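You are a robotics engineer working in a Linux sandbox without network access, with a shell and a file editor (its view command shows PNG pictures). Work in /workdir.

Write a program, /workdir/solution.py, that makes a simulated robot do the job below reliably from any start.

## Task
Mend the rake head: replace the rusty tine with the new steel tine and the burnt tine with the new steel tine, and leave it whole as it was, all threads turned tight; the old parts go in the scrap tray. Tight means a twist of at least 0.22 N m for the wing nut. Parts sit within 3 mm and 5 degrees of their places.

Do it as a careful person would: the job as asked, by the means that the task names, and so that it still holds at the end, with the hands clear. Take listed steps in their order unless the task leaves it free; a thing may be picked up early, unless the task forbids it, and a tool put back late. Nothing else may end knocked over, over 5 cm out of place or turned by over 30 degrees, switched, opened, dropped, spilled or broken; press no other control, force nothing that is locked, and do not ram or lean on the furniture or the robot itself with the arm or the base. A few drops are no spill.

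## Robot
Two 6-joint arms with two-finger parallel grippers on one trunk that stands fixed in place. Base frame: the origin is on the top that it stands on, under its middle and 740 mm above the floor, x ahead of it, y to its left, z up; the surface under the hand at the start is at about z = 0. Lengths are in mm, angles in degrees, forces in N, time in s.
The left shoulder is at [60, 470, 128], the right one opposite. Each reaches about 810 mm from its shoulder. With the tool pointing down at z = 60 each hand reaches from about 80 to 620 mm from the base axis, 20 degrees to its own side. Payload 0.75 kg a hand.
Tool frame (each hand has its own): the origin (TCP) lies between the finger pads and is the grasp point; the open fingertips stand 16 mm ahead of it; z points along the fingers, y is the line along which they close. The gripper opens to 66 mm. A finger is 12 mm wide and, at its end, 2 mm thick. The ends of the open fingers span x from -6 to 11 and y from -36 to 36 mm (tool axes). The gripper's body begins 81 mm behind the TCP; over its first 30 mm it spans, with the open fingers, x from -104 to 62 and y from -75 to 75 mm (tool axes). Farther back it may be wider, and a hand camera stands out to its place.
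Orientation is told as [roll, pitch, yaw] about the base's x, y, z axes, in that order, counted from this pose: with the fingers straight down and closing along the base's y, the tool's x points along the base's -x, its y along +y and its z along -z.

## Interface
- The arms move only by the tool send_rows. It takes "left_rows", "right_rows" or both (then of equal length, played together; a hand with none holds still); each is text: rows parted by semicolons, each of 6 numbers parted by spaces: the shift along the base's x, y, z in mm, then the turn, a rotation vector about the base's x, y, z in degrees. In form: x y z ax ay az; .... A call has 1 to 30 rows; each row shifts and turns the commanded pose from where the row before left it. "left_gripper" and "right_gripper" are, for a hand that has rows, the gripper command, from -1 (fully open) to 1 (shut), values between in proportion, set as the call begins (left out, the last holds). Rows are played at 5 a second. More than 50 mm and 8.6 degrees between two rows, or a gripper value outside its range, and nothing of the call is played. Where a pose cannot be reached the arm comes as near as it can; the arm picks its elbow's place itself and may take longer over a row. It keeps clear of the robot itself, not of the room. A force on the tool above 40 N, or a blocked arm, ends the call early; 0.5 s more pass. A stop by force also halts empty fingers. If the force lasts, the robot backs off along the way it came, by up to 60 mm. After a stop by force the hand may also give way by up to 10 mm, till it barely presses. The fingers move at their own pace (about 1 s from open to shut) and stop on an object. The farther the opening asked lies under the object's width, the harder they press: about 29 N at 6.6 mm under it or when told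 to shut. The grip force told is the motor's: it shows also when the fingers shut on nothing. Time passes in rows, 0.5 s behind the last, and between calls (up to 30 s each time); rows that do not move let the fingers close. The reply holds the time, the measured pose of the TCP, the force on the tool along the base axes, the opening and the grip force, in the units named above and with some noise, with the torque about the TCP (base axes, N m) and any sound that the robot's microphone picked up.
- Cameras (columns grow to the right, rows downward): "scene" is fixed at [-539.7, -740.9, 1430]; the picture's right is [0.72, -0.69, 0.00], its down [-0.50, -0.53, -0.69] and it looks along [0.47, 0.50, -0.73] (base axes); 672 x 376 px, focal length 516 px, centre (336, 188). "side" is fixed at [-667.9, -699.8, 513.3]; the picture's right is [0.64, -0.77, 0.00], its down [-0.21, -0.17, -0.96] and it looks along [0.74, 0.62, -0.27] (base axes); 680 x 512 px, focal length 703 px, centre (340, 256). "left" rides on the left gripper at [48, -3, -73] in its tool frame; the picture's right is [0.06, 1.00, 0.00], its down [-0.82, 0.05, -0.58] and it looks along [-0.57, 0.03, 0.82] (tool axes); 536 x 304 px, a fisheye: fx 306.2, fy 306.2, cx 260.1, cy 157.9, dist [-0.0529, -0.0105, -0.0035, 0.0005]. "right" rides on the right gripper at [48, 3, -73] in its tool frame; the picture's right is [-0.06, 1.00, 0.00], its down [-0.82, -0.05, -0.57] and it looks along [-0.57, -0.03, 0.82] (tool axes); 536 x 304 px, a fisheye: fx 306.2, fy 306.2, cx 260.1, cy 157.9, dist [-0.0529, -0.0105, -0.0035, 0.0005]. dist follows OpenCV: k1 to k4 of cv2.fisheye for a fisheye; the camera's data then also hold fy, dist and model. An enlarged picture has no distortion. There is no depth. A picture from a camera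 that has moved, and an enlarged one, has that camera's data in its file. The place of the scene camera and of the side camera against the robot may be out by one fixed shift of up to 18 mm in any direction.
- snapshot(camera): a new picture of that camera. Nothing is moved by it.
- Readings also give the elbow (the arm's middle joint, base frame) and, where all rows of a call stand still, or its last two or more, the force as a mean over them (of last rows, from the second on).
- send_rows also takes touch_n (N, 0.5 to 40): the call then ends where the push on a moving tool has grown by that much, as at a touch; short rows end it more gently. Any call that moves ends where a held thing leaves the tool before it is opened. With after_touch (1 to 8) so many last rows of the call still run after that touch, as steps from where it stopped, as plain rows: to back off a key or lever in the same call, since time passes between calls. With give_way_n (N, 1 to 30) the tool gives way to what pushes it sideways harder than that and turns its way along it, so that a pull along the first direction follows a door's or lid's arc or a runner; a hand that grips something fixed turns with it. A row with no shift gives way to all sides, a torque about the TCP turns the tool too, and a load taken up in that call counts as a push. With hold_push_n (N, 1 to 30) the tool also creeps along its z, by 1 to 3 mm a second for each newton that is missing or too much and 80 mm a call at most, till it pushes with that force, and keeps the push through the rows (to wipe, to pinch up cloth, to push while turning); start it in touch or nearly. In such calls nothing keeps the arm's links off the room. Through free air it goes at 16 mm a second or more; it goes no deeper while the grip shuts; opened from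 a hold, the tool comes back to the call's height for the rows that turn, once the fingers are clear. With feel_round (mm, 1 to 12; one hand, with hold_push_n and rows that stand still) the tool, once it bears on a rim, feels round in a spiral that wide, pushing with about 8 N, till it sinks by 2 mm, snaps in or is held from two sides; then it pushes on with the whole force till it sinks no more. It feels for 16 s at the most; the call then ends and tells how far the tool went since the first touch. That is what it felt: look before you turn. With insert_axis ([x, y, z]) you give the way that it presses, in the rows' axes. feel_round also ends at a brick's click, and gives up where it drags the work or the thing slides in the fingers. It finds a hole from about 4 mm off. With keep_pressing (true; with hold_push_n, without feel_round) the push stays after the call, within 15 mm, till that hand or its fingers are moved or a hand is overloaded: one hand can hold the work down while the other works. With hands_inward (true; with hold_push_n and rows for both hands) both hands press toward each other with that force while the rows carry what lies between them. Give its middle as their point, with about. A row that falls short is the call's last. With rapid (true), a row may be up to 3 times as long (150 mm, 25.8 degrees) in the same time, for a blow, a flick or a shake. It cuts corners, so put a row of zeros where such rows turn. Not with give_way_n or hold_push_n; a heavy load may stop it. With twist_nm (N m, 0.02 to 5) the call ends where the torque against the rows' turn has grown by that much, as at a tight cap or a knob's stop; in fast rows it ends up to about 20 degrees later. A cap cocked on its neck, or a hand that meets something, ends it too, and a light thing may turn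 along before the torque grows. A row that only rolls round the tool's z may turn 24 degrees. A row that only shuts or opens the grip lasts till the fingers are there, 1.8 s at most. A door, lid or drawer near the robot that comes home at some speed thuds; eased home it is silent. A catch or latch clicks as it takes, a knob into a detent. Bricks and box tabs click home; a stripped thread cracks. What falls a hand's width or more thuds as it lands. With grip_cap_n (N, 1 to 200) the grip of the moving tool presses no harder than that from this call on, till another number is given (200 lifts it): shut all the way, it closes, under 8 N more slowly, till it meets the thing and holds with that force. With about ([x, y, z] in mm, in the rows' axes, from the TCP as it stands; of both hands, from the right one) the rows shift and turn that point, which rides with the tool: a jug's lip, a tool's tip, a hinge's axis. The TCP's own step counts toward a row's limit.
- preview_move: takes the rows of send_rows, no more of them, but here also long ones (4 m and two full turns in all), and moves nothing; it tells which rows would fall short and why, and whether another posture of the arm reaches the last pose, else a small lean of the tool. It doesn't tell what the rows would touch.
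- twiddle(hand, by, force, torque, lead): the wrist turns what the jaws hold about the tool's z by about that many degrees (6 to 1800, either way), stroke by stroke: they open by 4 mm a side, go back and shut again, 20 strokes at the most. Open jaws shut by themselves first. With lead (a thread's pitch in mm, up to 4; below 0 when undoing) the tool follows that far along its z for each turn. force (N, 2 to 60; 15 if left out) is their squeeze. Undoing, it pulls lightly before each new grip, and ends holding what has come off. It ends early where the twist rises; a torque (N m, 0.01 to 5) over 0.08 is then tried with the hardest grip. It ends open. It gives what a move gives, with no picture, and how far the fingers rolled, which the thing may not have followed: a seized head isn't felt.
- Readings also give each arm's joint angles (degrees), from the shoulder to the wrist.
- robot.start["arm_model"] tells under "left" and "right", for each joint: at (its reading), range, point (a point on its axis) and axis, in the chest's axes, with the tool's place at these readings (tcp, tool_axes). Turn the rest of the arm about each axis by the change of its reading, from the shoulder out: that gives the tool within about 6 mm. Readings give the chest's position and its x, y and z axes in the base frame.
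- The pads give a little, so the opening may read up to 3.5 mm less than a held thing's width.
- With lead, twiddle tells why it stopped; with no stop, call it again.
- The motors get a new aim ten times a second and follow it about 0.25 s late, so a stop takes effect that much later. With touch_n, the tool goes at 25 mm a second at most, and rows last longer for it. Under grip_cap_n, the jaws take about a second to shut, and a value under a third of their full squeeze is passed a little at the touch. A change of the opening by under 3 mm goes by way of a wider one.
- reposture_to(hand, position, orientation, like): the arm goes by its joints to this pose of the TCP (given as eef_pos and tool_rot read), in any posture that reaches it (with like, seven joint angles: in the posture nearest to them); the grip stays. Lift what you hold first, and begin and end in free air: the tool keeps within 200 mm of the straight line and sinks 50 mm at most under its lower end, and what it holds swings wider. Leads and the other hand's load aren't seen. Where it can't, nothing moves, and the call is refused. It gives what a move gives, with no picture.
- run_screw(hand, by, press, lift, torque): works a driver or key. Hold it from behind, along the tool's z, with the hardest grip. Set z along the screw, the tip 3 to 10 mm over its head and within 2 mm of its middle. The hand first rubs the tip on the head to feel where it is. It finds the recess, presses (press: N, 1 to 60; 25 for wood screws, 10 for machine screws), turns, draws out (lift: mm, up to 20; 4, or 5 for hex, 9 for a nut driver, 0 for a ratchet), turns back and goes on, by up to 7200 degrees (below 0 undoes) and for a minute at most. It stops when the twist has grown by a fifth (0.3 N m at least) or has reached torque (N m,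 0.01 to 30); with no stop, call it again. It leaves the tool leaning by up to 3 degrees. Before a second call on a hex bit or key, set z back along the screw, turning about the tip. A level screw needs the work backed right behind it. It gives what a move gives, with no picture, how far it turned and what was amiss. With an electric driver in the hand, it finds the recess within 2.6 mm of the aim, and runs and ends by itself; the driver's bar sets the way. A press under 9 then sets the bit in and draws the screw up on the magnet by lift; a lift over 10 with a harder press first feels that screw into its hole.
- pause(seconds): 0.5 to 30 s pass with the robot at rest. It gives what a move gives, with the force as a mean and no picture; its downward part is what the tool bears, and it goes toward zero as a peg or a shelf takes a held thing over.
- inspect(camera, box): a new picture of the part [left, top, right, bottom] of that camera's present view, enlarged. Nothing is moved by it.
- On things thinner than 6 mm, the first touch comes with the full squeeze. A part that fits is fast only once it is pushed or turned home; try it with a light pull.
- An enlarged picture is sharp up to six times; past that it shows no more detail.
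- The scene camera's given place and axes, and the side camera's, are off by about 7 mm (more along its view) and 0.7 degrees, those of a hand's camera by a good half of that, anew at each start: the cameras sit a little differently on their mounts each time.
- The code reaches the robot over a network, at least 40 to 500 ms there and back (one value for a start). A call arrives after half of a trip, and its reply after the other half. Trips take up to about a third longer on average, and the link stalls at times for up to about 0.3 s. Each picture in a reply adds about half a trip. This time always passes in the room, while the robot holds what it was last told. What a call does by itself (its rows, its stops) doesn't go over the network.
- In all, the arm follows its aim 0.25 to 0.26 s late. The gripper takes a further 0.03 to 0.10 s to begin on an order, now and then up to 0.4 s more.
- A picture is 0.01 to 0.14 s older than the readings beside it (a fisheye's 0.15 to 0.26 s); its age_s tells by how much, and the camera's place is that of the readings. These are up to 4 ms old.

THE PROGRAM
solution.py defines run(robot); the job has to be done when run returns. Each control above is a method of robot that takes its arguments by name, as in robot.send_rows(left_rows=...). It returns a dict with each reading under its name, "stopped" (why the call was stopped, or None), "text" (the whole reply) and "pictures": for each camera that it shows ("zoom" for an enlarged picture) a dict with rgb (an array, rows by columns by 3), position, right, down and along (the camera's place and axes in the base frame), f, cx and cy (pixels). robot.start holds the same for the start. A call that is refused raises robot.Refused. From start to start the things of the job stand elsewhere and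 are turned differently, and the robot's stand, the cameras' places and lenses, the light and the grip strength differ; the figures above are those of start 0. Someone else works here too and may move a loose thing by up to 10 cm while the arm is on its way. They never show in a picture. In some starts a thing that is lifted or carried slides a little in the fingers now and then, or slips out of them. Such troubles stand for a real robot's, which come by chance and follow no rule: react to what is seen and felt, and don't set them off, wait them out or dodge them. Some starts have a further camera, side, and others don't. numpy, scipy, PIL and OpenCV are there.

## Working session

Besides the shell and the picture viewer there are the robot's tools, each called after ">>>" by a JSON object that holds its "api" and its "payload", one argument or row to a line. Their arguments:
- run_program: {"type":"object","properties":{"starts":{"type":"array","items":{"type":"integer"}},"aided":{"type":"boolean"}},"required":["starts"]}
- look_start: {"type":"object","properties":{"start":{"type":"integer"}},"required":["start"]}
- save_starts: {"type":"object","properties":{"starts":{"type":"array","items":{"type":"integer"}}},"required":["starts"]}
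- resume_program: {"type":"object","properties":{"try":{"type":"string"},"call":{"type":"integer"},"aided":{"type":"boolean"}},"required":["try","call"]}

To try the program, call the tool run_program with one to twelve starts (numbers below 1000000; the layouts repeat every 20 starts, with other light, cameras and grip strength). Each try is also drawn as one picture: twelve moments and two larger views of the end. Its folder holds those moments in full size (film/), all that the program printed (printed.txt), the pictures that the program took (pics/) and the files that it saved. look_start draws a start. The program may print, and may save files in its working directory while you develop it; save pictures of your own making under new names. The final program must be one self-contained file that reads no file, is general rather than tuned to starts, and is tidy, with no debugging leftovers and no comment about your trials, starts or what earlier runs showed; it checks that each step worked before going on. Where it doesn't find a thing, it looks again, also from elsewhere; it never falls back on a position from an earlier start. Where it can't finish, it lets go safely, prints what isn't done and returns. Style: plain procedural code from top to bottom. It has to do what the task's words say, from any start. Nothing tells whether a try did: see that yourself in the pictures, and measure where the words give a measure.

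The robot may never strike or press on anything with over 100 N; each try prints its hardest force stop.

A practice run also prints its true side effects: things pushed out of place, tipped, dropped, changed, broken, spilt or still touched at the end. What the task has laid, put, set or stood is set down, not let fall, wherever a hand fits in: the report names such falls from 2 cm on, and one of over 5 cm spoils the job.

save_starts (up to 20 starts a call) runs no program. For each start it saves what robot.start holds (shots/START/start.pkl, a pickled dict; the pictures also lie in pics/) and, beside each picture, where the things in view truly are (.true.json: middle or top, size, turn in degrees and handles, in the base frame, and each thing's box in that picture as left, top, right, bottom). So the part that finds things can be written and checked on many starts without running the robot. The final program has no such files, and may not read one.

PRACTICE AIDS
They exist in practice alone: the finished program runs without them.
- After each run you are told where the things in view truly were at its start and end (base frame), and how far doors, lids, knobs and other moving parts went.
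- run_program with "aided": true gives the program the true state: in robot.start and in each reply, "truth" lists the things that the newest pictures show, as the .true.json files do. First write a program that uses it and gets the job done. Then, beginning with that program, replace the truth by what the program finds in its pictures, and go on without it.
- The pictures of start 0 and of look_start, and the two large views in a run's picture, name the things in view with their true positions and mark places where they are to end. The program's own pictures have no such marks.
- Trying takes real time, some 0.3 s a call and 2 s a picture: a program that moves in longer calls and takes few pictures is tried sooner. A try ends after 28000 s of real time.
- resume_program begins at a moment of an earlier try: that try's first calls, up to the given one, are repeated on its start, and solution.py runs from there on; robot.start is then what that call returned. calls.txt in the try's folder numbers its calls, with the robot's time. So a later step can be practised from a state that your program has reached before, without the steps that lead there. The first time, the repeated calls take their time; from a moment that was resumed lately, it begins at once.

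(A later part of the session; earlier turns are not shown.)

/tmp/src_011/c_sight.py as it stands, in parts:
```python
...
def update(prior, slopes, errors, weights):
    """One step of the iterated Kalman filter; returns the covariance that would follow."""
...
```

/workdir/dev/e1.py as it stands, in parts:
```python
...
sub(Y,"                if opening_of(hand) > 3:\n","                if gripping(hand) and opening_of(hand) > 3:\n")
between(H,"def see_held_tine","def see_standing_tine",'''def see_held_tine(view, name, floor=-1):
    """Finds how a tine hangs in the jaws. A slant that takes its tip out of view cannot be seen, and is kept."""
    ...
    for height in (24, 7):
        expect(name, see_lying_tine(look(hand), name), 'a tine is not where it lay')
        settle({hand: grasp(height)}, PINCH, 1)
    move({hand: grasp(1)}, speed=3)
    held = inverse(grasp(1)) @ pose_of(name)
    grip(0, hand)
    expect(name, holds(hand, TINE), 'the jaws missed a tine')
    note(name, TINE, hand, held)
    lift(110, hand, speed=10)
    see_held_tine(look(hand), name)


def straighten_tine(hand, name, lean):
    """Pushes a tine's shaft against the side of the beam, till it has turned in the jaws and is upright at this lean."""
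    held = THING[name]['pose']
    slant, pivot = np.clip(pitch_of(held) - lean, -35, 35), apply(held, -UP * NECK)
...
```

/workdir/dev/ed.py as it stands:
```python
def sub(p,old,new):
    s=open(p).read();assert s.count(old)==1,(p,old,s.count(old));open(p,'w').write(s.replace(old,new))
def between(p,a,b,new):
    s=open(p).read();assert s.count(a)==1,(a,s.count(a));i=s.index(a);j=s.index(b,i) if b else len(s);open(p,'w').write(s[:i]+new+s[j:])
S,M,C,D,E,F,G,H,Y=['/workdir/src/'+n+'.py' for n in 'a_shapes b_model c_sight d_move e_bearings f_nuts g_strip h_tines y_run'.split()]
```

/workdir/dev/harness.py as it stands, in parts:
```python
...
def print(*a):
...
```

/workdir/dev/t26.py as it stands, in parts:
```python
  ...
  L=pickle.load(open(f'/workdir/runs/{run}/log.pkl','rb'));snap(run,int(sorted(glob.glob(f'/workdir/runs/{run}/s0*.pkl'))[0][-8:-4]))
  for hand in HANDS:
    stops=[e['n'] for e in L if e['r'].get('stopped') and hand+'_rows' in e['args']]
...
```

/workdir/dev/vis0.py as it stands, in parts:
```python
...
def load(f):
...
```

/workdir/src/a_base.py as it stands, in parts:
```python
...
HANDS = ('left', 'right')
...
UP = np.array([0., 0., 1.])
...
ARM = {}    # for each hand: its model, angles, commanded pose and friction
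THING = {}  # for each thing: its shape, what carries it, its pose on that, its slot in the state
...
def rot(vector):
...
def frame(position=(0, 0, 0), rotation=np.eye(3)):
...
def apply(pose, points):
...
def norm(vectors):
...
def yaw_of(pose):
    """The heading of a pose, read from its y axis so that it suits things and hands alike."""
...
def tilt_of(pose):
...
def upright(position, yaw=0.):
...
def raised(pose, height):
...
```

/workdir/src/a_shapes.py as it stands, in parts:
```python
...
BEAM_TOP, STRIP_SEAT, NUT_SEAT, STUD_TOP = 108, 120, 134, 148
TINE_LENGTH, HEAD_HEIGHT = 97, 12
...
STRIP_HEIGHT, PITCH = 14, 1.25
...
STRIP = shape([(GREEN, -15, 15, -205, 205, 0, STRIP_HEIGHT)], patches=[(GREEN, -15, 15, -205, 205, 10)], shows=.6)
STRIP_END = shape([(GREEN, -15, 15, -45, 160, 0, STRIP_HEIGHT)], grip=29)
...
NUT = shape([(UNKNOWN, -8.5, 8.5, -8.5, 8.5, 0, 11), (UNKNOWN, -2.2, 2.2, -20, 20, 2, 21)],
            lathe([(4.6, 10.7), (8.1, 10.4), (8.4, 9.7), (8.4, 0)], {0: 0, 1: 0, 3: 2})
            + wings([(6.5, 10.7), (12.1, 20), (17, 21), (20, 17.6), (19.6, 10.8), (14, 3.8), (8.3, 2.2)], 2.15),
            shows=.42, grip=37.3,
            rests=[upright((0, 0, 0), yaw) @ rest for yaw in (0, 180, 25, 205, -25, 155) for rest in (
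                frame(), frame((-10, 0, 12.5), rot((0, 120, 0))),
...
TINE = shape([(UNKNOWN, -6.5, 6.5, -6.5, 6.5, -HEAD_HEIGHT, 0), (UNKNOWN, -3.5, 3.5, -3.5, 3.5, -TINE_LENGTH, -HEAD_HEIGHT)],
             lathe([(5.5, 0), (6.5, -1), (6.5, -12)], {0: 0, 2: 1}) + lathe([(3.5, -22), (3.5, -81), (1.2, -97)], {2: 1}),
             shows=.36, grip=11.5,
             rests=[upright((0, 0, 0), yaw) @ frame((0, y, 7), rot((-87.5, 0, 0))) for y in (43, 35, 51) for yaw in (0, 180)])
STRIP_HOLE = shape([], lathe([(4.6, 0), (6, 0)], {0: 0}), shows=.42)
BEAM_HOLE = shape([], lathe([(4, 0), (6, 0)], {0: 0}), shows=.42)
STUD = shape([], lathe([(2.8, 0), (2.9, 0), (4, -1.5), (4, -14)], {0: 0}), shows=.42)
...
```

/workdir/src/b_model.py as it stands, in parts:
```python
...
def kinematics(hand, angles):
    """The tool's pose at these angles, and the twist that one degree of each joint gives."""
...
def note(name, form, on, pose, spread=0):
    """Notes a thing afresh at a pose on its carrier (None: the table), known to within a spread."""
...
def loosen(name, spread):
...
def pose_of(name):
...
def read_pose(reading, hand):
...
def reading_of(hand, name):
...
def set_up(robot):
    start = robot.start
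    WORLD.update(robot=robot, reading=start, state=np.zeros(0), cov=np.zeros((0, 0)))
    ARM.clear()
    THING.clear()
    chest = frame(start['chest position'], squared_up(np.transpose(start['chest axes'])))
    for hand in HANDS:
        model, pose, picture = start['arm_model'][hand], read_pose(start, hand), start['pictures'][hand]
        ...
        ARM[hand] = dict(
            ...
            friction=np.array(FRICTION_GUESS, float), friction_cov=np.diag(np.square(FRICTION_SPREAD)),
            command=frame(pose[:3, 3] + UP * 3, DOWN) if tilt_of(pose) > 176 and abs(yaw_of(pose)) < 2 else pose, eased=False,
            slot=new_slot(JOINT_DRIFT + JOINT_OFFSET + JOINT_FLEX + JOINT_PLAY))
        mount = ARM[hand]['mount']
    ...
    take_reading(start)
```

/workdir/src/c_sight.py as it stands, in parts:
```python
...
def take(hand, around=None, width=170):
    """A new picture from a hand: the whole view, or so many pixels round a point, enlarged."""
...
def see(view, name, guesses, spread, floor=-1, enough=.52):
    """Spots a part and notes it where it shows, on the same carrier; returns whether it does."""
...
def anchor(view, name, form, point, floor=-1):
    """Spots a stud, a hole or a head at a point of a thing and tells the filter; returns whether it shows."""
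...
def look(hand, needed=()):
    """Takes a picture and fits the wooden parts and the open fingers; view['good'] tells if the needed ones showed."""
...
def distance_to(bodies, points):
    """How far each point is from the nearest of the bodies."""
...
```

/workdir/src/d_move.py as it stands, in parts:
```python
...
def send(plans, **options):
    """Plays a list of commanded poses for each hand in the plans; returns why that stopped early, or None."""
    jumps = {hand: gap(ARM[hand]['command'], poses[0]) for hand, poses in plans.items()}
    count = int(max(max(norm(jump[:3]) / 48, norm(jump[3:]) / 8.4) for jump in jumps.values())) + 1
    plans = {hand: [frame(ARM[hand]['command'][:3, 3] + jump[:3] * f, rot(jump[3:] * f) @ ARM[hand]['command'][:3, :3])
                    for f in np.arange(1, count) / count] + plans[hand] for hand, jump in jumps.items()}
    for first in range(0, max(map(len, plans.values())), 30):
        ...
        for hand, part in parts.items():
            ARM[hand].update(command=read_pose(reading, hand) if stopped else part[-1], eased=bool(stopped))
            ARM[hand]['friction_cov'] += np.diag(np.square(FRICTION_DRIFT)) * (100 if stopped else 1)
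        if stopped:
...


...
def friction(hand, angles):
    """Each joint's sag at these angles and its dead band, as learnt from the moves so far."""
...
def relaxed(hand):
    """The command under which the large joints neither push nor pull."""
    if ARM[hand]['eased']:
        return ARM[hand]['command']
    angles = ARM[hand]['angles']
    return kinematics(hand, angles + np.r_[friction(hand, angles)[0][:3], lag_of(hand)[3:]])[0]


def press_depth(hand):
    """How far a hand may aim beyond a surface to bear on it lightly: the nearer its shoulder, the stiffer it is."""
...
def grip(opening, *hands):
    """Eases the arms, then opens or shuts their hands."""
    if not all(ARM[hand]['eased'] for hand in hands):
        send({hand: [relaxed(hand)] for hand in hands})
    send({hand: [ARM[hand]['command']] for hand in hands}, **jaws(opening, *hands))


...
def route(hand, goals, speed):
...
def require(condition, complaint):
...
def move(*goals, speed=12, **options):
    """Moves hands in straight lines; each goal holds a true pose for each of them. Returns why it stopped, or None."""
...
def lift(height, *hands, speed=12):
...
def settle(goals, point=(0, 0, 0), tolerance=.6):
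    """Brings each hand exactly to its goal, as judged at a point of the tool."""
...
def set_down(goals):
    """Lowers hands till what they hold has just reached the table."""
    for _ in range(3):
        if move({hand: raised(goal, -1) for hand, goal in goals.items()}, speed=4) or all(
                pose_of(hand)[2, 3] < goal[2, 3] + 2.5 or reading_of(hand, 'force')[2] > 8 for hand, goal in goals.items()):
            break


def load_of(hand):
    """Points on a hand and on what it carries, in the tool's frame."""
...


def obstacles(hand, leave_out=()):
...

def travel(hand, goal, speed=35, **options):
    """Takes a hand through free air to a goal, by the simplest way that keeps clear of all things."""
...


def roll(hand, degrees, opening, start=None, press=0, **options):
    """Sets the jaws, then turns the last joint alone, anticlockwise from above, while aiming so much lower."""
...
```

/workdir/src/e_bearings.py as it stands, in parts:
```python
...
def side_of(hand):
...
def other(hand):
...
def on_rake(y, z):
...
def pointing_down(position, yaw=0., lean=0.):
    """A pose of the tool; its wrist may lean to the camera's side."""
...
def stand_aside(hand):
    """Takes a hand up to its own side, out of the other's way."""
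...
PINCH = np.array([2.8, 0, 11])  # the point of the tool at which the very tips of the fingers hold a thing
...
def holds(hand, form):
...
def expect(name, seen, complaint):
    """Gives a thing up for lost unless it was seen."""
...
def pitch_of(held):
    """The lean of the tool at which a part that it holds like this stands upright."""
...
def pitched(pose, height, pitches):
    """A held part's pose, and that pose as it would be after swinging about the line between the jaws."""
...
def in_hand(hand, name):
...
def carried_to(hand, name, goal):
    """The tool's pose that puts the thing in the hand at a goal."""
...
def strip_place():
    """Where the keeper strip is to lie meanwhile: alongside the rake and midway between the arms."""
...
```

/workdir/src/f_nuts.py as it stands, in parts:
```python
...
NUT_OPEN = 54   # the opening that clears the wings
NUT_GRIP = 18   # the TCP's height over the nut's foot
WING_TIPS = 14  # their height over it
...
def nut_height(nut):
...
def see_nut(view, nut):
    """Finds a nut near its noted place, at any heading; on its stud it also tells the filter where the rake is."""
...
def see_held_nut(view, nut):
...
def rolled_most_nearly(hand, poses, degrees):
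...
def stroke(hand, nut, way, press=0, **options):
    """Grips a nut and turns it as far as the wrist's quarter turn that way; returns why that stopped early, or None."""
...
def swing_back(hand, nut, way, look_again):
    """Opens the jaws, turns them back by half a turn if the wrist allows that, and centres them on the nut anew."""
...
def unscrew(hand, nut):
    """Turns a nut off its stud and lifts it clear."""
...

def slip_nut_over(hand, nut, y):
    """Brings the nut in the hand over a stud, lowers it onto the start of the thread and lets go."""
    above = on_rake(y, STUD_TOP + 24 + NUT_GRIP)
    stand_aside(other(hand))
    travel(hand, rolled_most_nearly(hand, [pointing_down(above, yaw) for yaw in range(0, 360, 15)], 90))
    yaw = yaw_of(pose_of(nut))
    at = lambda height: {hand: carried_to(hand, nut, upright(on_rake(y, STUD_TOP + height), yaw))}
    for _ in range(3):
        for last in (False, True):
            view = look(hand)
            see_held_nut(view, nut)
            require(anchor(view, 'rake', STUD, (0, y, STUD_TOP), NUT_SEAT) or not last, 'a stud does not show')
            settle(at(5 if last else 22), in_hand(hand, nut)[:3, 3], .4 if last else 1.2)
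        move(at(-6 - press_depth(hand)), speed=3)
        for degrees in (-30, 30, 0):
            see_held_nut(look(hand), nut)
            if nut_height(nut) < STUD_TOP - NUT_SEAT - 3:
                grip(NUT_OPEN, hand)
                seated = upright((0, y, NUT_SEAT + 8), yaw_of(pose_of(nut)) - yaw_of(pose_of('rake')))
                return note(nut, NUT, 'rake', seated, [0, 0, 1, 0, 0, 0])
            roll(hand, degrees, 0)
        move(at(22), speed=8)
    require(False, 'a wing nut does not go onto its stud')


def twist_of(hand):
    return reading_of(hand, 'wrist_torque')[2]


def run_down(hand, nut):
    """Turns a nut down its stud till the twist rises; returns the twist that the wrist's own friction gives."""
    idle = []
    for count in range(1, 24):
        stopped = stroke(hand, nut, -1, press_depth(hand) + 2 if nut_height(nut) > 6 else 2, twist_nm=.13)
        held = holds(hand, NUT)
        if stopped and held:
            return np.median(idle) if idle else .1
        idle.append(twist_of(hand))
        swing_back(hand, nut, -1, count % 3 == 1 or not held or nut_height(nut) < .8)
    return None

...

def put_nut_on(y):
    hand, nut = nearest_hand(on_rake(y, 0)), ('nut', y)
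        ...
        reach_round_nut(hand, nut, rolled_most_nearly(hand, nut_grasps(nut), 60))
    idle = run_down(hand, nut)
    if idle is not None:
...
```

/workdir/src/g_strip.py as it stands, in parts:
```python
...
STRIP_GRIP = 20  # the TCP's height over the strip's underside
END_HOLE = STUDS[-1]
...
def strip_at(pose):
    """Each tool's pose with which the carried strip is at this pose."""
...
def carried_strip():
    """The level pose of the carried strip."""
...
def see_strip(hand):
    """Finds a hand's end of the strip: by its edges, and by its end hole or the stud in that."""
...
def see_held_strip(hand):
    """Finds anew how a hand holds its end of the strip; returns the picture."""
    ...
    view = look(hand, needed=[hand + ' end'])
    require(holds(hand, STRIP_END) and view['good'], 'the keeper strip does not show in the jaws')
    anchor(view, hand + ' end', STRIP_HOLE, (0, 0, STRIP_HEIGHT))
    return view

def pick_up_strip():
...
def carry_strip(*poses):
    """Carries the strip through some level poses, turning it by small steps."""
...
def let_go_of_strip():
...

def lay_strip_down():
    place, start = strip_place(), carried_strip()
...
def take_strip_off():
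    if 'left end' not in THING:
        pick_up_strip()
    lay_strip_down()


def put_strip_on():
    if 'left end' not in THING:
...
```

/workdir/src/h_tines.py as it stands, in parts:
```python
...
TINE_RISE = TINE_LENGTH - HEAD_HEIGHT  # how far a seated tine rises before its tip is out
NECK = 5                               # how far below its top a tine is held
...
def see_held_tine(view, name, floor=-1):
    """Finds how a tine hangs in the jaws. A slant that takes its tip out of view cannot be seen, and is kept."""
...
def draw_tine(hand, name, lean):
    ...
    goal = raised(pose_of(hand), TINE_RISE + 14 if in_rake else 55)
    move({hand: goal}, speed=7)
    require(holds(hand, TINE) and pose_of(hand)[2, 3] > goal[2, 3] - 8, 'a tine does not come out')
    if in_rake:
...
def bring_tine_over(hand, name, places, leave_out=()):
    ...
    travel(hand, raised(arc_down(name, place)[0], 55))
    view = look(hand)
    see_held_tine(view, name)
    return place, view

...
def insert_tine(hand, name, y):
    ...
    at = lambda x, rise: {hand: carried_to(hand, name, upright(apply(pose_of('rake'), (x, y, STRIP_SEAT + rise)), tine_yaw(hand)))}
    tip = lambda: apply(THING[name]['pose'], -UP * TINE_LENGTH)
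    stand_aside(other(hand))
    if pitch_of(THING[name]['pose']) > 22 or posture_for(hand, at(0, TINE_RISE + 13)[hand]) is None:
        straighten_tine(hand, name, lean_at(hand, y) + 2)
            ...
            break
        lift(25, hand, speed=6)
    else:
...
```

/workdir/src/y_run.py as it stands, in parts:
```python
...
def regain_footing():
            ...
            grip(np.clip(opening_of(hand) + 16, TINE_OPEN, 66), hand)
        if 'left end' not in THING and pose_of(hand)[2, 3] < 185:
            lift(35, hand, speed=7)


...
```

```bash
cd /workdir/dev; cat > t27.py <<'E'
from off import *
D=pickle.load(open('lags.pkl','rb'))
run,hand,a,b=sys.argv[1],sys.argv[2],int(sys.argv[3]),int(sys.argv[4])
for d in D:
    if d['run']==run and d['hand']==hand and a<=d['n']<=b: print(d['n'],'F' if d['free'] else ' ','%.1f'%d['clock'],'q',d['q'].round(0),'dq',d['dq'].round(2),'lag',d['lag'].round(2),d['F'])
E
python3 t27.py 016_start84 right 1 30;  python3 t27.py 016_start84 right 432 475; python3 t27.py 016_start84 left 432 475
```

```text
6 F 15.6 q [52.  7. 88. -2. 85. 50.] dq [ -1.21  16.27   3.91  -1.65 -20.74  -3.69] lag [-0.43 -0.   -0.56 -0.01 -0.67 -0.25] [-5.5, -4.7, -2.0]
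8 F 18.9 q [51.  8. 89. -1. 83. 49.] dq [-1.31  1.23  1.2   0.75 -1.94 -0.95] lag [-0.4  -0.05  0.07  0.23 -0.37 -0.15] [-0.5, 0.5, 2.2]
9 F 20.5 q [51.  9. 93. -1. 78. 49.] dq [-0.    0.76  4.   -0.01 -4.76  0.07] lag [-0.37  0.06 -0.08  0.3  -0.33 -0.21] [-0.4, -0.5, 3.3]
11 F 24.0 q [51.  9. 94. -1. 78. 50.] dq [-0.05  0.15  0.15  0.   -0.29  0.45] lag [-0.32 -0.09 -0.23  0.38 -0.4   0.24] [-2.4, -2.5, 0.4]
12   26.8 q [ 51.   9.  94.  -0.  78. -89.] dq [  -0.16    0.02   -0.09    0.35   -0.01 -138.94] lag [ 0.16 -0.64 -0.26 -0.05 -0.42 -0.53] [-0.2, -0.8, -3.7]
13   29.3 q [51.  9. 94. -1. 78. 90.] dq [  0.02  -0.03   0.02  -0.11  -0.1  178.74] lag [ 0.11 -0.6  -0.29  0.15 -0.32  0.68] [1.5, 0.4, 0.9]
15 F 32.8 q [51.  9. 94. -1. 78. 95.] dq [ 0.02  0.02 -0.02 -0.05  0.46  5.13] lag [ 0.1  -0.62 -0.27  0.35 -0.48  0.53] [0.7, -1.0, -0.4]
16 F 34.1 q [51.  9. 94. -0. 78. 95.] dq [ 0.   -0.18  0.01  0.14 -0.54  0.47] lag [ 0.09 -1.14 -0.28  0.18 -0.27  0.27] [5.2, 5.5, 0.4]
17 F 35.6 q [51.  9. 94. -1. 78. 95.] dq [ 0.04 -0.03  0.03 -0.39  0.24  0.03] lag [ 0.05 -1.11 -0.3   0.19 -0.21 -0.48] [2.1, 3.1, -1.4]
18 F 37.0 q [51.  9. 93. -1. 78. 95.] dq [ 0.03  0.04 -0.11  0.02  0.36 -0.47] lag [ 0.02 -1.15 -0.19  0.59 -0.56 -0.38] [0.2, 0.4, -2.3]
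19 F 38.4 q [51.  9. 94. -0. 78. 93.] dq [-0.01 -0.05  0.06  0.6  -0.07 -1.44] lag [ 0.03 -1.1  -0.26  0.25 -0.7  -0.65] [1.5, 1.8, -0.6]
20 F 39.8 q [51.  9. 94. -1. 78. 93.] dq [-0.   -0.02  0.   -0.32 -0.08 -0.54] lag [ 0.03 -1.09 -0.26  0.11 -0.83 -0.38] [1.0, 1.8, -0.5]
21   42.7 q [ 51.   9.  94.  -0.  78. -90.] dq [  -0.12   -0.13    0.02    0.3    -0.22 -182.79] lag [ 0.13 -0.42 -0.03 -0.28 -0.6  -0.28] [1.3, 1.9, 5.4]
22   45.3 q [51.  9. 94. -1. 78. 89.] dq [  0.02   0.02   0.22  -0.31  -0.26 178.79] lag [ 0.08 -0.43 -0.27  0.13 -0.35  0.87] [1.4, 1.1, 0.8]
23   48.3 q [ 51.   9.  94.  -0.  78. -88.] dq [  -0.01    0.06   -0.03    0.42    0.18 -177.1 ] lag [ 0.02 -0.61  0.02 -0.39 -0.53 -0.7 ] [1.3, 3.6, 1.8]
24   50.9 q [51.  9. 94. -1. 78. 90.] dq [ -0.06  -0.03   0.26  -0.52  -0.13 178.65] lag [ 0.05 -0.58 -0.25  0.23 -0.4   0.59] [0.6, 0.2, -1.2]
25   53.8 q [ 51.   9.  94.   0.  77. -89.] dq [   0.11   -0.05   -0.04    0.72   -0.12 -178.95] lag [-0.1  -0.5   0.02 -0.6  -0.28 -0.69] [0.6, 2.1, 0.6]
26   56.6 q [51.  9. 94. -1. 78. 90.] dq [ -0.1    0.01   0.13  -0.62   0.17 178.54] lag [-0.04 -0.5  -0.12  0.14 -0.44  0.71] [0.1, -1.2, -0.2]
28 F 59.8 q [51.  8. 94. -0. 77. 94.] dq [ 0.   -0.38 -0.02  0.37 -0.69  3.72] lag [-0.04 -1.32 -0.1   0.37 -0.47  0.14] [4.4, 4.3, -0.6]
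29 F 61.1 q [51.  8. 94. -1. 77. 94.] dq [ 0.03 -0.05  0.05 -0.39  0.33  0.01] lag [-0.06 -1.26 -0.15  0.28 -0.35 -0.53] [2.9, 3.7, -1.4]
30 F 62.5 q [51.  8. 94. -0. 77. 93.] dq [-0.03 -0.01 -0.03  0.1   0.03 -0.15] lag [-0.03 -1.26 -0.13  0.56 -0.62 -0.5 ] [3.9, 3.7, -1.4]
435 F 948.6 q [ 67.   4. 118.  -0.  58. -24.] dq [ 33.87  27.13  17.91   1.11 -43.78 -55.79] lag [ 0.47  0.4  -0.59 -0.19 -0.65 -0.27] [-1.7, -4.2, 1.0]
437 F 951.2 q [ 68.   6. 120.  -0.  54. -24.] dq [ 0.17  2.1   1.38 -0.08 -3.84 -0.87] lag [ 0.68  0.61 -0.39 -0.62 -0.16 -0.03] [0.6, 0.4, 2.1]
438 F 952.8 q [ 68.   9. 121.  -1.  50. -24.] dq [ 0.56  3.29  1.75 -0.64 -4.49  0.5 ] lag [ 0.42  0.77 -0.46 -0.18 -0.33  0.26] [1.2, 0.3, 3.5]
441 F 955.9 q [ 68.  10. 122.  -1.  49. -23.] dq [ 0.02  0.34  0.05 -0.04 -0.07  0.45] lag [ 0.4   0.43 -0.52 -0.85 -0.46  0.82] [-1.5, -2.4, 1.1]
442 F 957.2 q [ 68.   9. 121.  -2.  49. -23.] dq [-0.03 -0.21 -0.04 -0.51 -0.35  0.61] lag [ 0.43 -0.68 -0.48 -0.66 -0.46  0.79] [2.4, 2.7, -3.5]
443   958.0 q [ 68.   9. 122.  -2.  49. -22.] dq [ 0.04 -0.01  0.05 -0.44 -0.28  0.53] lag [ 0.04 -0.04 -0.59 -0.22 -0.18  0.25] [0.6, -1.0, -0.1]
444   959.2 q [ 68.   9. 121.  -2.  49. -22.] dq [-0.02  0.04 -0.06  0.25  0.1  -0.08] lag [ 0.05 -0.08 -0.53 -0.46 -0.29  0.33] [-1.0, -2.0, 0.0]
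445   962.2 q [ 68.   5. 118.  -2.  56. -23.] dq [ 0.04 -4.73 -3.02  0.26  7.57 -0.19] lag [ 0.01 -0.87 -0.75 -0.63  0.16  0.37] [-0.1, 3.0, -5.0]
448   966.6 q [ 68.  -4. 104.  -1.  80. -24.] dq [ -0.22  -8.8  -14.6    0.92  23.58  -0.95] lag [-0.33 -0.75 -0.89 -0.32 -0.06 -0.41] [0.3, 2.7, -5.1]
449   968.6 q [ 56.   4.  95.  -1.  81. -35.] dq [-11.69   7.65  -8.84  -0.18   1.4  -11.98] lag [-0.38  0.07 -0.79 -0.54 -0.03 -0.37] [-5.1, -4.4, -2.3]
452   972.8 q [ 51.   9.  89.  -0.  83. -41.] dq [-5.12  5.41 -6.25  0.32  1.18 -5.07] lag [-0.53 -0.22 -0.67 -0.15 -0.08 -0.48] [-6.4, -5.7, -3.3]
455 F 976.7 q [ 51.   9.  89.  -1.  82. -41.] dq [-0.5   0.07  0.61 -0.16 -0.81 -0.47] lag [-0.22 -1.32  0.15 -0.45 -0.57 -0.25] [3.8, 6.0, 1.0]
456 F 978.1 q [ 51.   9.  90.   0.  82. -41.] dq [-0.14 -0.09  0.17  0.75  0.44 -0.35] lag [-0.07 -1.22 -0.02 -0.14 -0.27 -0.09] [3.2, 3.5, -1.1]
457 F 979.5 q [ 51.   9.  90.   0.  82. -41.] dq [ 0.04  0.03 -0.01  0.08  0.04  0.03] lag [-0.12 -1.26 -0.01  0.02 -0.66 -0.13] [3.8, 5.7, -0.5]
458 F 980.9 q [ 51.   9.  90.   0.  82. -41.] dq [-0.04 -0.04  0.05  0.06 -0.23  0.05] lag [-0.08 -1.22 -0.06  0.08 -0.57  0.54] [4.8, 4.8, 0.1]
459 F 982.3 q [ 51.   9.  90.   0.  82. -41.] dq [ 0.04 -0.01 -0.04 -0.07 -0.01  0.25] lag [-0.13 -1.21 -0.02  0.24 -0.32  0.4 ] [5.2, 6.7, 0.4]
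460 F 983.7 q [ 51.   9.  90.   0.  82. -41.] dq [-0.01 -0.02  0.    0.15  0.14  0.07] lag [-0.12 -1.2  -0.02  0.2  -0.34  0.71] [3.1, 4.3, -1.8]
461   985.5 q [ 51.   9.  92.  -1.  80. -40.] dq [ 0.48  0.23  2.01 -0.87 -2.45  1.12] lag [ 0.44 -0.11  0.35 -0.42 -1.05  0.46] [-1.2, -2.7, 4.4]
464   990.0 q [ 51.   9.  89.  -0.  83. -40.] dq [ 0.07 -0.35 -2.31  0.1   3.   -0.46] lag [ 0.34 -1.44 -1.03 -0.54 -0.12 -0.51] [1.2, 0.3, -4.3]
465   991.4 q [ 56.   3.  95.  -1.  81. -35.] dq [ 5.26 -5.3   5.75 -0.3  -1.29  4.8 ] lag [ 0.46 -1.65  0.38 -0.41 -0.62  0.09] [6.0, 7.4, 0.7]
468   995.6 q [ 51.   8.  89.  -0.  82. -40.] dq [-5.01  5.01 -5.83  0.31  0.87 -4.86] lag [-0.34  0.19 -1.02 -0.2   0.13 -0.26] [-6.0, -5.2, -3.1]
471 F 999.5 q [ 51.   9.  89.  -1.  82. -41.] dq [-0.67  0.24  0.25 -0.22 -0.56 -0.84] lag [-0.13 -0.08  0.23 -0.36 -0.57  0.01] [-1.1, -0.8, 2.0]
472 F 1000.8 q [ 51.   9.  90.  -0.  82. -41.] dq [-0.08  0.25  0.11  0.47  0.32 -0.15] lag [-0.05 -0.05  0.12  0.13 -0.26  0.03] [-0.9, -1.8, 2.1]
473 F 1002.2 q [ 51.   9.  90.  -0.  82. -41.] dq [-0.04 -0.03  0.07  0.   -0.05  0.06] lag [-0.01 -0.03  0.04  0.38 -0.23 -0.11] [-0.3, -0.6, 2.0]
474 F 1003.6 q [ 51.   9.  90.   0.  82. -41.] dq [-0.11  0.07  0.06  0.43 -0.16 -0.18] lag [ 0.1  -0.1  -0.02  0.27 -0.37  0.  ] [-0.2, -0.6, 2.1]
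475 F 1005.0 q [ 51.   9.  90.   0.  82. -41.] dq [ 0.04  0.01 -0.01  0.15  0.13  0.12] lag [ 0.06 -0.11 -0.01  0.22 -0.32 -0.27] [-1.4, -1.5, 0.4]
433 F 943.4 q [ 69.   4. 118.  -3.  60. -22.] dq [  7.25 -29.05  63.38  -5.83 -22.77   8.44] lag [-0.21  0.59  0.64 -0.1  -1.95 -0.13] [1.2, -0.7, 3.0]
437 F 951.2 q [ 68.   6. 120.  -3.  55. -23.] dq [-0.84  2.44  1.73  0.41 -4.87 -0.93] lag [-0.52  0.73  0.44  0.11 -1.59  0.02] [-1.1, -1.8, 2.6]
438 F 952.8 q [ 68.   9. 121.  -3.  50. -23.] dq [ 0.06  3.19  1.87  0.27 -4.91 -0.01] lag [ 0.04  0.99  0.2  -0.09 -1.5   0.33] [0.9, -1.0, 3.1]
441 F 955.9 q [ 68.  10. 122.  -3.  49. -22.] dq [-0.    0.2   0.21 -0.11 -0.76  0.1 ] lag [ 0.04  0.79 -0.01 -0.17 -1.37  0.52] [0.8, -0.3, 1.4]
442 F 957.2 q [ 68.  10. 122.  -3.  49. -22.] dq [-0.03  0.    0.03 -0.22  0.13  0.5 ] lag [ 0.08  0.79 -0.04 -0.37 -1.27  0.59] [-0.6, 0.9, 1.7]
443   958.0 q [ 68.  10. 122.  -3.  49. -22.] dq [ 0.04 -0.    0.01 -0.17  0.06  0.35] lag [-0.27  0.36  0.06 -0.2  -1.33  0.24] [1.2, -2.5, -0.1]
444   959.2 q [ 68.  10. 122.  -3.  49. -22.] dq [ 0.01  0.02  0.08 -0.13 -0.13  0.1 ] lag [-0.28  0.35 -0.02 -0.07 -1.2   0.14] [1.5, -4.4, -0.5]
445   962.2 q [ 68.   5. 119.  -3.  57. -22.] dq [-0.07 -4.88 -2.6   0.21  7.43 -0.34] lag [-0.2  -0.33 -0.4  -0.23 -0.61  0.43] [-0.1, -3.6, -4.9]
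448   966.6 q [ 69.  -3. 104.  -3.  81. -22.] dq [  0.34  -7.95 -15.4    0.23  24.03  -0.13] lag [-0.12 -0.88  0.07 -0.07 -1.   -0.15] [0.1, -1.6, -4.2]
449   968.6 q [ 57.   4.  95.  -3.  82. -33.] dq [-11.59   7.03  -8.51  -0.3    1.5  -11.43] lag [-0.53  0.06 -0.14  0.02 -1.11 -0.42] [-4.6, 6.1, -4.4]
452   972.8 q [ 52.   9.  89.  -3.  83. -39.] dq [-5.56  5.02 -5.77  0.27  1.1  -5.73] lag [-0.26  0.09 -0.29 -0.01 -0.98 -0.21] [-4.5, 4.7, -2.8]
455 F 976.7 q [ 51.   9.  90.  -3.  82. -40.] dq [-0.24  0.43  0.06  0.23 -0.96 -0.43] lag [-0.02  0.12  0.35  0.38 -1.12  0.16] [0.6, -1.7, 1.6]
456 F 978.1 q [ 51.   9.  90.  -2.  83. -40.] dq [-0.01  0.04  0.01  0.83  0.38 -0.02] lag [-0.01  0.09  0.34  0.06 -1.05  0.2 ] [1.1, 0.4, 0.4]
457 F 979.5 q [ 51.   9.  90.  -2.  83. -40.] dq [0.02 0.08 0.05 0.03 0.15 0.02] lag [-0.03  0.01  0.29 -0.39 -1.19  0.22] [-2.3, 1.7, 0.8]
458 F 980.9 q [ 51.   9.  90.  -2.  83. -40.] dq [ 0.03 -0.04 -0.   -0.3  -0.08 -0.03] lag [-0.06 -0.99  0.3  -0.37 -1.39  0.53] [2.1, -2.1, -2.2]
459 F 982.3 q [ 51.   9.  90.  -3.  83. -40.] dq [ 0.07 -0.05  0.04 -0.38 -0.17  0.01] lag [-0.13 -1.11  0.27 -0.17 -1.35  0.64] [5.7, -7.6, 0.1]
461   985.5 q [ 52.   9.  91.  -3.  80. -39.] dq [ 0.17 -0.69  1.71 -0.5  -2.32  0.32] lag [ 0.21  0.83  1.17 -0.1  -1.79  0.83] [1.3, -1.2, 15.0]
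464   990.0 q [ 52.   9.  89.  -3.  84. -39.] dq [ 0.27  0.42 -2.5   0.19  3.66  0.61] lag [-0.03  0.13 -0.11  0.15 -1.03  0.24] [-6.3, 6.4, -2.8]
465   991.4 q [ 57.   4.  95.  -3.  82. -33.] dq [ 5.05 -5.24  6.34  0.04 -1.4   5.2 ] lag [ 0.1  -0.96  0.62  0.18 -1.36  0.12] [6.0, -7.9, -0.1]
468   995.6 q [ 52.   8.  90.  -3.  84. -39.] dq [-5.16  4.81 -5.63 -0.12  1.04 -5.39] lag [-0.45  0.19 -0.51 -0.13 -0.97 -0.25] [-6.7, 5.8, -3.0]
471 F 999.5 q [ 52.   9.  89.  -3.  83. -39.] dq [-0.16  0.54 -0.12 -0.06 -0.98  0.08] lag [-0.29  0.14  0.26 -0.03 -1.4   0.36] [-0.9, 0.8, 1.2]
472 F 1000.8 q [ 52.   9.  89.  -3.  83. -39.] dq [-0.08  0.22  0.03  0.4   0.2  -0.22] lag [-0.21 -0.08  0.23 -0.15 -1.27  0.13] [-2.1, 0.8, -1.0]
473 F 1002.2 q [ 52.   9.  89.  -3.  83. -39.] dq [-0.    0.02 -0.   -0.02 -0.15  0.  ] lag [-0.21 -1.13  0.24 -0.3  -1.36 -0.01] [5.6, -5.9, 0.9]
474 F 1003.6 q [ 52.   9.  89.  -3.  83. -39.] dq [ 0.   -0.07  0.02 -0.06  0.13  0.  ] lag [-0.21 -1.28  0.22 -0.33 -1.45 -0.08] [3.6, -3.8, -1.5]
475 F 1005.0 q [ 52.   9.  89.  -3.  83. -39.] dq [-0.01 -0.03 -0.   -0.    0.02 -0.21] lag [-0.21 -1.26  0.23 -0.37 -1.58  0.04] [3.4, -5.2, -1.2]
```

```bash
cd /workdir/dev; cp -r ../src ../src_bak16; python3 - <<'E'
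from ed import *
sub(M,"abs(yaw_of(pose)) < 2 else pose, eased=False,","abs(yaw_of(pose)) < 2 else pose,")
sub(D,'''    """Plays a list of commanded poses for each hand in the plans; returns why that stopped early, or None."""
''','''    """Plays a list of commanded poses for each hand in the plans; returns why that stopped early, or None.

    After a stop the robot aims so that each arm, sagging as it does, stays where it is.
    """
''')
sub(D,'''            ARM[hand].update(command=read_pose(reading, hand) if stopped else part[-1], eased=bool(stopped))
''','''            angles = ARM[hand]['angles']
            ARM[hand]['command'] = kinematics(hand, angles + friction(hand, angles)[0])[0] if stopped else part[-1]
''')
sub(D,'''    if ARM[hand]['eased']:
        return ARM[hand]['command']
''','')
sub(D,'''    if not all(ARM[hand]['eased'] for hand in hands):
        send({hand: [relaxed(hand)] for hand in hands})
''','''    send({hand: [relaxed(hand)] for hand in hands})
''')
sub(D,'''def load_of(hand):''','''def feel_down(goals, pressing):
    """Lowers the pressing hands to their goals, bearing lightly; returns whether they got there.

    While they are held up, all the hands feel round in widening circles.
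    """
    short = lambda hand: pose_of(hand)[2, 3] - goals[hand][2, 3]
    radius = 0
    while (most := max(map(short, pressing))) > 1.5 and radius < 7:
        aims = {hand: raised(goal, (max(short(hand) - 1.5, 0) - press_depth(hand)) * (hand in pressing)) for hand, goal in goals.items()}
        circle = [rot(UP * angle)[0] * radius for angle in range(0, 361, 30)] if radius else []
        if move(*[{hand: frame(shift) @ aim for hand, aim in aims.items()} for shift in circle + [UP * 0]], speed=3):
            return False
        radius = 0 if max(map(short, pressing)) < most - 1.5 else max(radius + .8, 1.8)
    return most <= 1.5


def load_of(hand):''')
sub(D,'''def travel(hand, goal''','''def rise_clear(hand):
    """Lifts a hand straight up, as far as it reaches, till it and its load are clear of all things."""
    load, bodies = load_of(hand), obstacles(hand)
    for _ in range(9):
        if distance_to(bodies, apply(pose_of(hand), load)).min() < 8 and route(hand, [raised(pose_of(hand), 15)], 7):
            lift(15, hand, speed=7)


def travel(hand, goal''')

# nuts
sub(F,"NUT_GRIP = 18 ","NUT_GRIP = 21 ")
between(F,"def slip_nut_over","def put_nut_on",'''def slip_nut_over(hand, nut, y):
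    """Brings the nut in the hand over a stud, lowers it onto the start of the thread and lets go."""
    above = on_rake(y, STUD_TOP + 24 + NUT_GRIP)
    stand_aside(other(hand))
    travel(hand, rolled_most_nearly(hand, [pointing_down(above, yaw) for yaw in range(0, 360, 15)], 90))
    see_held_nut(look(hand), nut)
    yaw, beside = yaw_of(pose_of(nut)), -13 * pose_of(hand)[:3, 0] * [1, 1, 0]
    at = lambda height, shift=0: {hand: carried_to(hand, nut, upright(on_rake(y, STUD_TOP + height) + shift, yaw))}
    foot = lambda: in_hand(hand, nut)[:3, 3]
    for _ in range(3):
        settle(at(10, beside), foot(), 2)
        view = look(hand)
        see_held_nut(view, nut)
        require(anchor(view, 'rake', STUD, (0, y, STUD_TOP), NUT_SEAT), 'a stud does not show')
        settle(at(5), foot(), .5)
        feel_down(at(-5), [hand])
        for degrees in (-30, 30, 0):
            see_held_nut(look(hand), nut)
            offset = pose_of(nut)[:3, 3] - on_rake(y, STUD_TOP)
            if offset[2] < -3 and norm(offset[:2]) < 3.5 and tilt_of(pose_of(nut)) < 10:
                grip(NUT_OPEN, hand)
                seated = upright((0, y, NUT_SEAT + 8), yaw_of(pose_of(nut)) - yaw_of(pose_of('rake')))
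                return note(nut, NUT, 'rake', seated, [0, 0, 1, 0, 0, 0])
            roll(hand, degrees, 0)
        lift(18, hand, speed=6)
    require(False, 'a wing nut does not go onto its stud')


def twist_of(hand):
    return reading_of(hand, 'wrist_torque')[2]


def tighten(hand, idle):
    """Turns on by small steps while the twist rises; returns whether it came safely over what the task asks."""
    twists = [0]
    while len(twists) < 16 and holds(hand, NUT) and np.mean(twists[-2:]) < .31 and max(twists) > .02 * len(twists) - .05:
        roll(hand, -3, 0)
        twists.append(twist_of(hand) - idle)
    fingers_clear = pose_of(hand)[2, 3] > on_rake(0, NUT_SEAT)[2] + 17
    return fingers_clear and np.mean(sorted(twists)[-2:]) > .26


def run_down(hand, nut):
    """Turns a nut down its stud and tightens it; returns whether it came tight."""
    idle = [.1]  # the twists that the wrist's own friction gives
    for count in range(1, 26):
        height = nut_height(nut)
        stopped = stroke(hand, nut, -1, (press_depth(hand) + 2) * (height > 6.5), twist_nm=.13 if height < 2.2 else .3)
        held = holds(hand, NUT)
        if not stopped:
            idle.append(twist_of(hand))
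        elif tighten(hand, np.median(idle)):
            return True
        swing_back(hand, nut, -1, count % 3 == 1 or stopped or not held or nut_height(nut) < 1.2)
    return False


''')
between(F,"    idle = run_down(hand, nut)",None,'''    tight = run_down(hand, nut)
    grip(NUT_OPEN, hand)
    lift(35, hand)
    expect(nut, see_nut(look(hand), nut), 'a wing nut does not show on its stud')
    if not tight or nut_height(nut) > 3.5:
        unscrew(hand, nut)
        require(False, 'a wing nut did not go down its stud')


''')

# strip
sub(G,'''    require(holds(hand, STRIP_END) and view['good'], 'the keeper strip does not show in the jaws')
    anchor(view, hand + ' end', STRIP_HOLE, (0, 0, STRIP_HEIGHT))
''','''    seen = anchor(view, hand + ' end', STRIP_HOLE, (0, 0, STRIP_HEIGHT)) or view['good']
    require(holds(hand, STRIP_END) and seen, 'the keeper strip does not show in the jaws')
''')
between(G,"def lay_strip_down","    for hand in HANDS:",'''def raise_strip():
    """Lifts the carried strip straight up till it is higher than the studs."""
    for _ in range(3):
        height = carried_strip()[2, 3] - on_rake(0, STUD_TOP)[2]
        if height < 8:
            require(not move(strip_at(raised(carried_strip(), 14 - height)), speed=5 if height > -40 else 14), 'the keeper strip does not come up')


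def lay_strip_down():
    place = strip_place()
    raise_strip()
    carry_strip(raised(place, carried_strip()[2, 3]), raised(place, 25))
''')
between(G,"def put_strip_on",None,'''def thread_strip():
    """Lowers the strip over the studs, one end first, which then guides the other; returns whether it got down."""
    first = min(HANDS, key=press_depth)
    goals = strip_at(pose_of('rake') @ frame(UP * (STUD_TOP - 5)))
    if not feel_down({hand: raised(goal, 13 * (hand != first)) for hand, goal in goals.items()}, [first]):
        return False
    for height in (STUD_TOP - 6, STUD_TOP - 15, STRIP_SEAT + 2.5):
        if not feel_down(strip_at(raised(carried_strip(), on_rake(0, height)[2] - carried_strip()[2, 3])), HANDS):
            return False
    move({hand: raised(pose_of(hand), -press_depth(hand) - 1.5) for hand in HANDS}, speed=3)
    for hand in HANDS:
        see_held_strip(hand)
    return all(norm(pose_of(hand + ' end')[:3, 3] - on_rake(END_HOLE * side_of(hand), STRIP_SEAT)) < 5 for hand in HANDS)


def put_strip_on():
    if 'left end' not in THING:
        pick_up_strip()
    over = lambda x, height: pose_of('rake') @ frame((x, 0, STUD_TOP + height))
    raise_strip()
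    carry_strip(over(-45, 14))
    loosen('rake', [.4, .4, .05, 0, 0, .08])
    for hand in HANDS:
        anchor(see_held_strip(hand), 'rake', STUD, (0, END_HOLE * side_of(hand), STUD_TOP), STRIP_SEAT)
    carry_strip(over(0, 12))
    for hand in HANDS:
        see_held_strip(hand)
    settle(strip_at(over(0, 7)), UP * STRIP_GRIP)
    require(thread_strip(), 'the keeper strip does not go over the studs')
    note('strip', STRIP, 'rake', frame(UP * STRIP_SEAT), [.5, .5, .1, 0, 0, .15])
    let_go_of_strip()
    expect('strip', all([see_strip(hand) for hand in HANDS]), 'the keeper strip does not lie on the tines')


''')

# tines
between(H,"def see_held_tine","def see_standing_tine",'''def see_held_tine(hand, name, floor=-1):
    """Finds how a tine hangs in the jaws; returns the picture. A slant that takes its tip out of view is kept as noted."""
    view, before = take(hand, apply(pose_of(hand), PINCH + UP * 35), 200), THING[name]['pose']
    swings = [*np.arange(-16, 25, 8) - pitch_of(before)] + [0] * int(not -20 < pitch_of(before) < 45)
    guesses = [pose_of(hand) @ pose for pose in pitched(before, -NECK, swings)]
    require(holds(hand, TINE) and see(view, name, guesses, [1.2, .4, 1.8, .8, 2.5, 0], floor, 1), 'a tine does not show in the jaws')
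    held = THING[name]['pose']
    if 20 < pitch_of(held) < pitch_of(before):
        THING[name]['pose'] = pitched(held, -NECK, [pitch_of(before) - pitch_of(held)])[0]
    return view


''')
sub(H,'''    move({hand: goal}, speed=7)
    require(holds(hand, TINE) and pose_of''','''    for _ in range(3):
        if pose_of(hand)[2, 3] < goal[2, 3] - 5:
            move({hand: goal}, speed=7)
    require(holds(hand, TINE) and pose_of''')
s=open(H).read()
s=s.replace('''    view = look(hand)
    see_held_tine(view, name)
    return place, view''','''    view = look(hand)
    see_held_tine(hand, name)
    return place, view''')
s=s.replace('''    see_held_tine(look(hand), name)
    for _ in range(4):''','''    for _ in range(5):''').replace('see_held_tine(look(hand), name)','see_held_tine(hand, name)')
open(H,'w').write(s)
between(H,"        look(hand)\n        view = take(","        lift(25, hand, speed=6)",'''        look(hand)
        before = THING[name]['pose']
        view = see_held_tine(hand, name)
        if swung(before) > 3:
            continue
        require(anchor(view, 'rake', BEAM_HOLE, (0, y, BEAM_TOP)), 'the empty hole does not show')
        settle(at(0, TINE_RISE + 5), tip(), .6)
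        move(at(0, TINE_RISE - 9 - press_depth(hand)), speed=3)
        before, sunk = THING[name]['pose'], apply(pose_of(hand), tip()) - on_rake(y, BEAM_TOP)
        see_held_tine(hand, name, BEAM_TOP)
        if sunk[2] < -5 and norm(sunk[:2]) < 4 and swung(before) < 15:
            THING[name]['pose'] = before
            break
''')
sub(H,'''    tip = lambda: apply(THING[name]['pose'], -UP * TINE_LENGTH)
''','''    tip = lambda: apply(THING[name]['pose'], -UP * TINE_LENGTH)
    swung = lambda held: abs(pitch_of(THING[name]['pose']) - pitch_of(held))
''')
sub(Y,'''        if 'left end' not in THING and pose_of(hand)[2, 3] < 185:
            lift(35, hand, speed=7)
''','''        if 'left end' not in THING:
            if pose_of(hand)[2, 3] < 185:
                lift(35, hand, speed=7)
            rise_clear(hand)
''')
E
grep -n "eased\|see_held_tine" ../src/*.py dev/*.py *.py 2>/dev/null | cut -c1-170; cat t5.py
```

```text
../src/h_tines.py:53:def see_held_tine(hand, name, floor=-1):
../src/h_tines.py:141:    see_held_tine(hand, name)
../src/h_tines.py:157:    see_held_tine(hand, name)
../src/h_tines.py:176:    see_held_tine(hand, name)
../src/h_tines.py:239:        see_held_tine(hand, name)
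../src/h_tines.py:261:        view = see_held_tine(hand, name)
../src/h_tines.py:268:        see_held_tine(hand, name, BEAM_TOP)
e1.py:4:between(H,"def see_held_tine","def see_standing_tine",'''def see_held_tine(view, name, floor=-1):
e1.py:33:    see_held_tine(look(hand), name)
e1.py:49:    see_held_tine(look(hand), name)
e10.py:34:            ARM[hand].update(command=read_pose(reading, hand) if reading['stopped'] else part[-1], eased=bool(reading['stopped']))
e10.py:41:            ARM[hand].update(command=read_pose(reading, hand) if stopped else part[-1], eased=bool(stopped))
e10.py:90:between(H,'def see_held_tine(','def see_standing_tine(','''def see_held_tine(view, name, floor=-1):
e10.py:114:        see_held_tine(look(hand), name)
e12.py:29:        see_held_tine(look(hand), name)
e7.py:69:''','''            command=frame(pose[:3, 3] + UP * 3, DOWN) if tilt_of(pose) > 176 and abs(yaw_of(pose)) < 2 else pose, eased=False,
e7.py:179:            ARM[hand].update(command=read_pose(reading, hand) if reading['stopped'] else part[-1], eased=bool(reading['stopped']))
e7.py:194:''','''    if ARM[hand]['eased']:
e7.py:205:    send({hand''','''    if not all(ARM[hand]['eased'] for hand in hands):
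t5.py:37:_sht=see_held_tine
t5.py:40:g['see_held_tine']=sht
x_hang.py:8:    choose_new_tine(h, n); draw_tine(h, n, 0); see_held_tine(look(h), n)
x_hang.py:16:    travel(h, pointing_down((150, 150, 230), -90)); see_held_tine(look(h), n)
x_tine.py:6:    see_held_tine(look(hand), name)
x_tine.py:7:    see_held_tine(take(hand, apply(pose_of(name), (0, 0, -40)), 200), name)
x_tine.py:9:    see_held_tine(look(hand), name)
# kinematic dry run: perfect robot, perfect sight, to catch plain errors and planning failures
from off import *
import off,traceback
g=off.__dict__
class Fake:
    def __init__(s,st): s.start=pickle.load(open(f'/workdir/shots/{st}/start.pkl','rb'));s.r=dict(s.start);s.n=0;s.rows=0;s.tw=0
    def send_rows(s,**k):
      r=dict(s.r,stopped=None);s.n+=1
      for h in HANDS:
        if h+'_rows' not in k: continue
        T=ARM[h]['command'].copy();q=ARM[h]['angles'];c=q
        for row in k[h+'_rows'].split(';'):
            v=np.array(row.split(),float);s.rows+=1
            assert norm(v[:3])<=50 and (norm(v[3:])<=8.6 or (norm(v[3:])<=24 and norm(np.cross(unit(v[3:]),T[:3,2]))<.01)),v
            T=frame(T[:3,3]+v[:3],rot(v[3:])@T[:3,:3]);c=angles_for(h,T,c);assert c is not None and (c>ARM[h]['limits'][:,0]).all() and (c<ARM[h]['limits'][:,1]).all(),c
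            aim=c-[0,-.3,.5,0,-1.7,.3];band=np.array([.25,.8,.5,.1,.3,.2]);q=np.clip(q,aim-band,aim+band)
        T=kinematics(h,q)[0]
        r[h+'_eef_pos']=T[:3,3];r[h+'_tool_rot']=Rotation.from_matrix(T[:3,:3]@DOWN).as_euler('xyz',degrees=True);r[h+'_joint angles']=np.insert(q,2,0)
        if h+'_gripper' in k:
            w=33*(1-k[h+'_gripper']);o=s.r[h+'_gripper_width'];r[h+'_gripper_width']=w if w>1 else {54:37.5,46:28.5,28:12}.get(round(o),o);r[h+'_grasp_force']=0 if w>1 else 29
        if 'twist_nm' in k:
            s.tw+=1
            if s.tw%4==0: r['stopped']='the torque grew'
        r[h+'_wrist_torque']=[0,0,.1 if 'twist_nm' in k else .5]
      s.r=r;return r
def setup(st,x0,y0,yaw=0):
    f=Fake(st);set_up(f)
    note('stand',STAND,None,upright((x0,y0,0),yaw));note('rake',RAKE,'stand',frame());note('strip',STRIP,'rake',frame((0,0,120)))
    for y in STUDS: note(('nut',y),NUT,'rake',frame((0,y,134)))
    note('tray',TRAY,None,pose_of('stand')@frame((0,-365,0)));note('block',BLOCK,None,pose_of('stand')@frame((0,346,0)));return f
def fake_view(h,*a,**k): return dict(hand=h,good=True,share={'block':1},pose=pose_of(h+' camera'))
g.update(take=fake_view,look=fake_view,pinpoint=lambda v,f,start,*a,**k:(.6,start),anchor=lambda *a,**k:True,find_tray=lambda *a,**k:True,fit=lambda *a,**k:True,share_in=lambda *a:1.,survey=lambda:[travel(h,pointing_down((190,220*side_of(h),315))) for h in HANDS],set_up=lambda r:None)
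def hc():
    for h in HANDS: look_down_on(h,on_rake(100*side_of(h),0),250)
    return {y:np.array({-20:[150,80,40],-100:[30,30,30]}.get(y,[120,120,120]),float) for y in TINE_HOLES}
g['head_colours']=hc
_sht=see_held_tine
def sht(view,name,floor=-1):
    pass
g['see_held_tine']=sht
def pr(*a):
    print(*a); e=sys.exc_info()[1]
    if e is not None:
        import builtins; builtins.print(''.join(traceback.format_exc().splitlines(True)[-14:])); raise SystemExit
import builtins
print=builtins.print
g['print']=pr
PL=[];_pn=park_nut
def pn(h,n): _pn(h,n);PL.append(pose_of(n)[:2,3].round().tolist())
g['park_nut']=pn
_rd=run_down
def rd(h,n):
    r=_rd(h,n);note(n,NUT,'rake',frame((0,n[1],NUT_SEAT)));return r
g['run_down']=rd
if __name__=='__main__':
  for st,x0,y0 in [(0,310,100),(4,310,0),(5,260,100),(6,260,50),(7,310,150),(11,260,0),(14,260,150)][int(sys.argv[1]):int(sys.argv[2])]:
    f=setup(st,x0,y0);t=time.time()
    print(x0,y0);PL.clear()
    try: off.run(f);print('ok',f.n,f.rows,round(time.time()-t),PL)
    except SystemExit: pass
```

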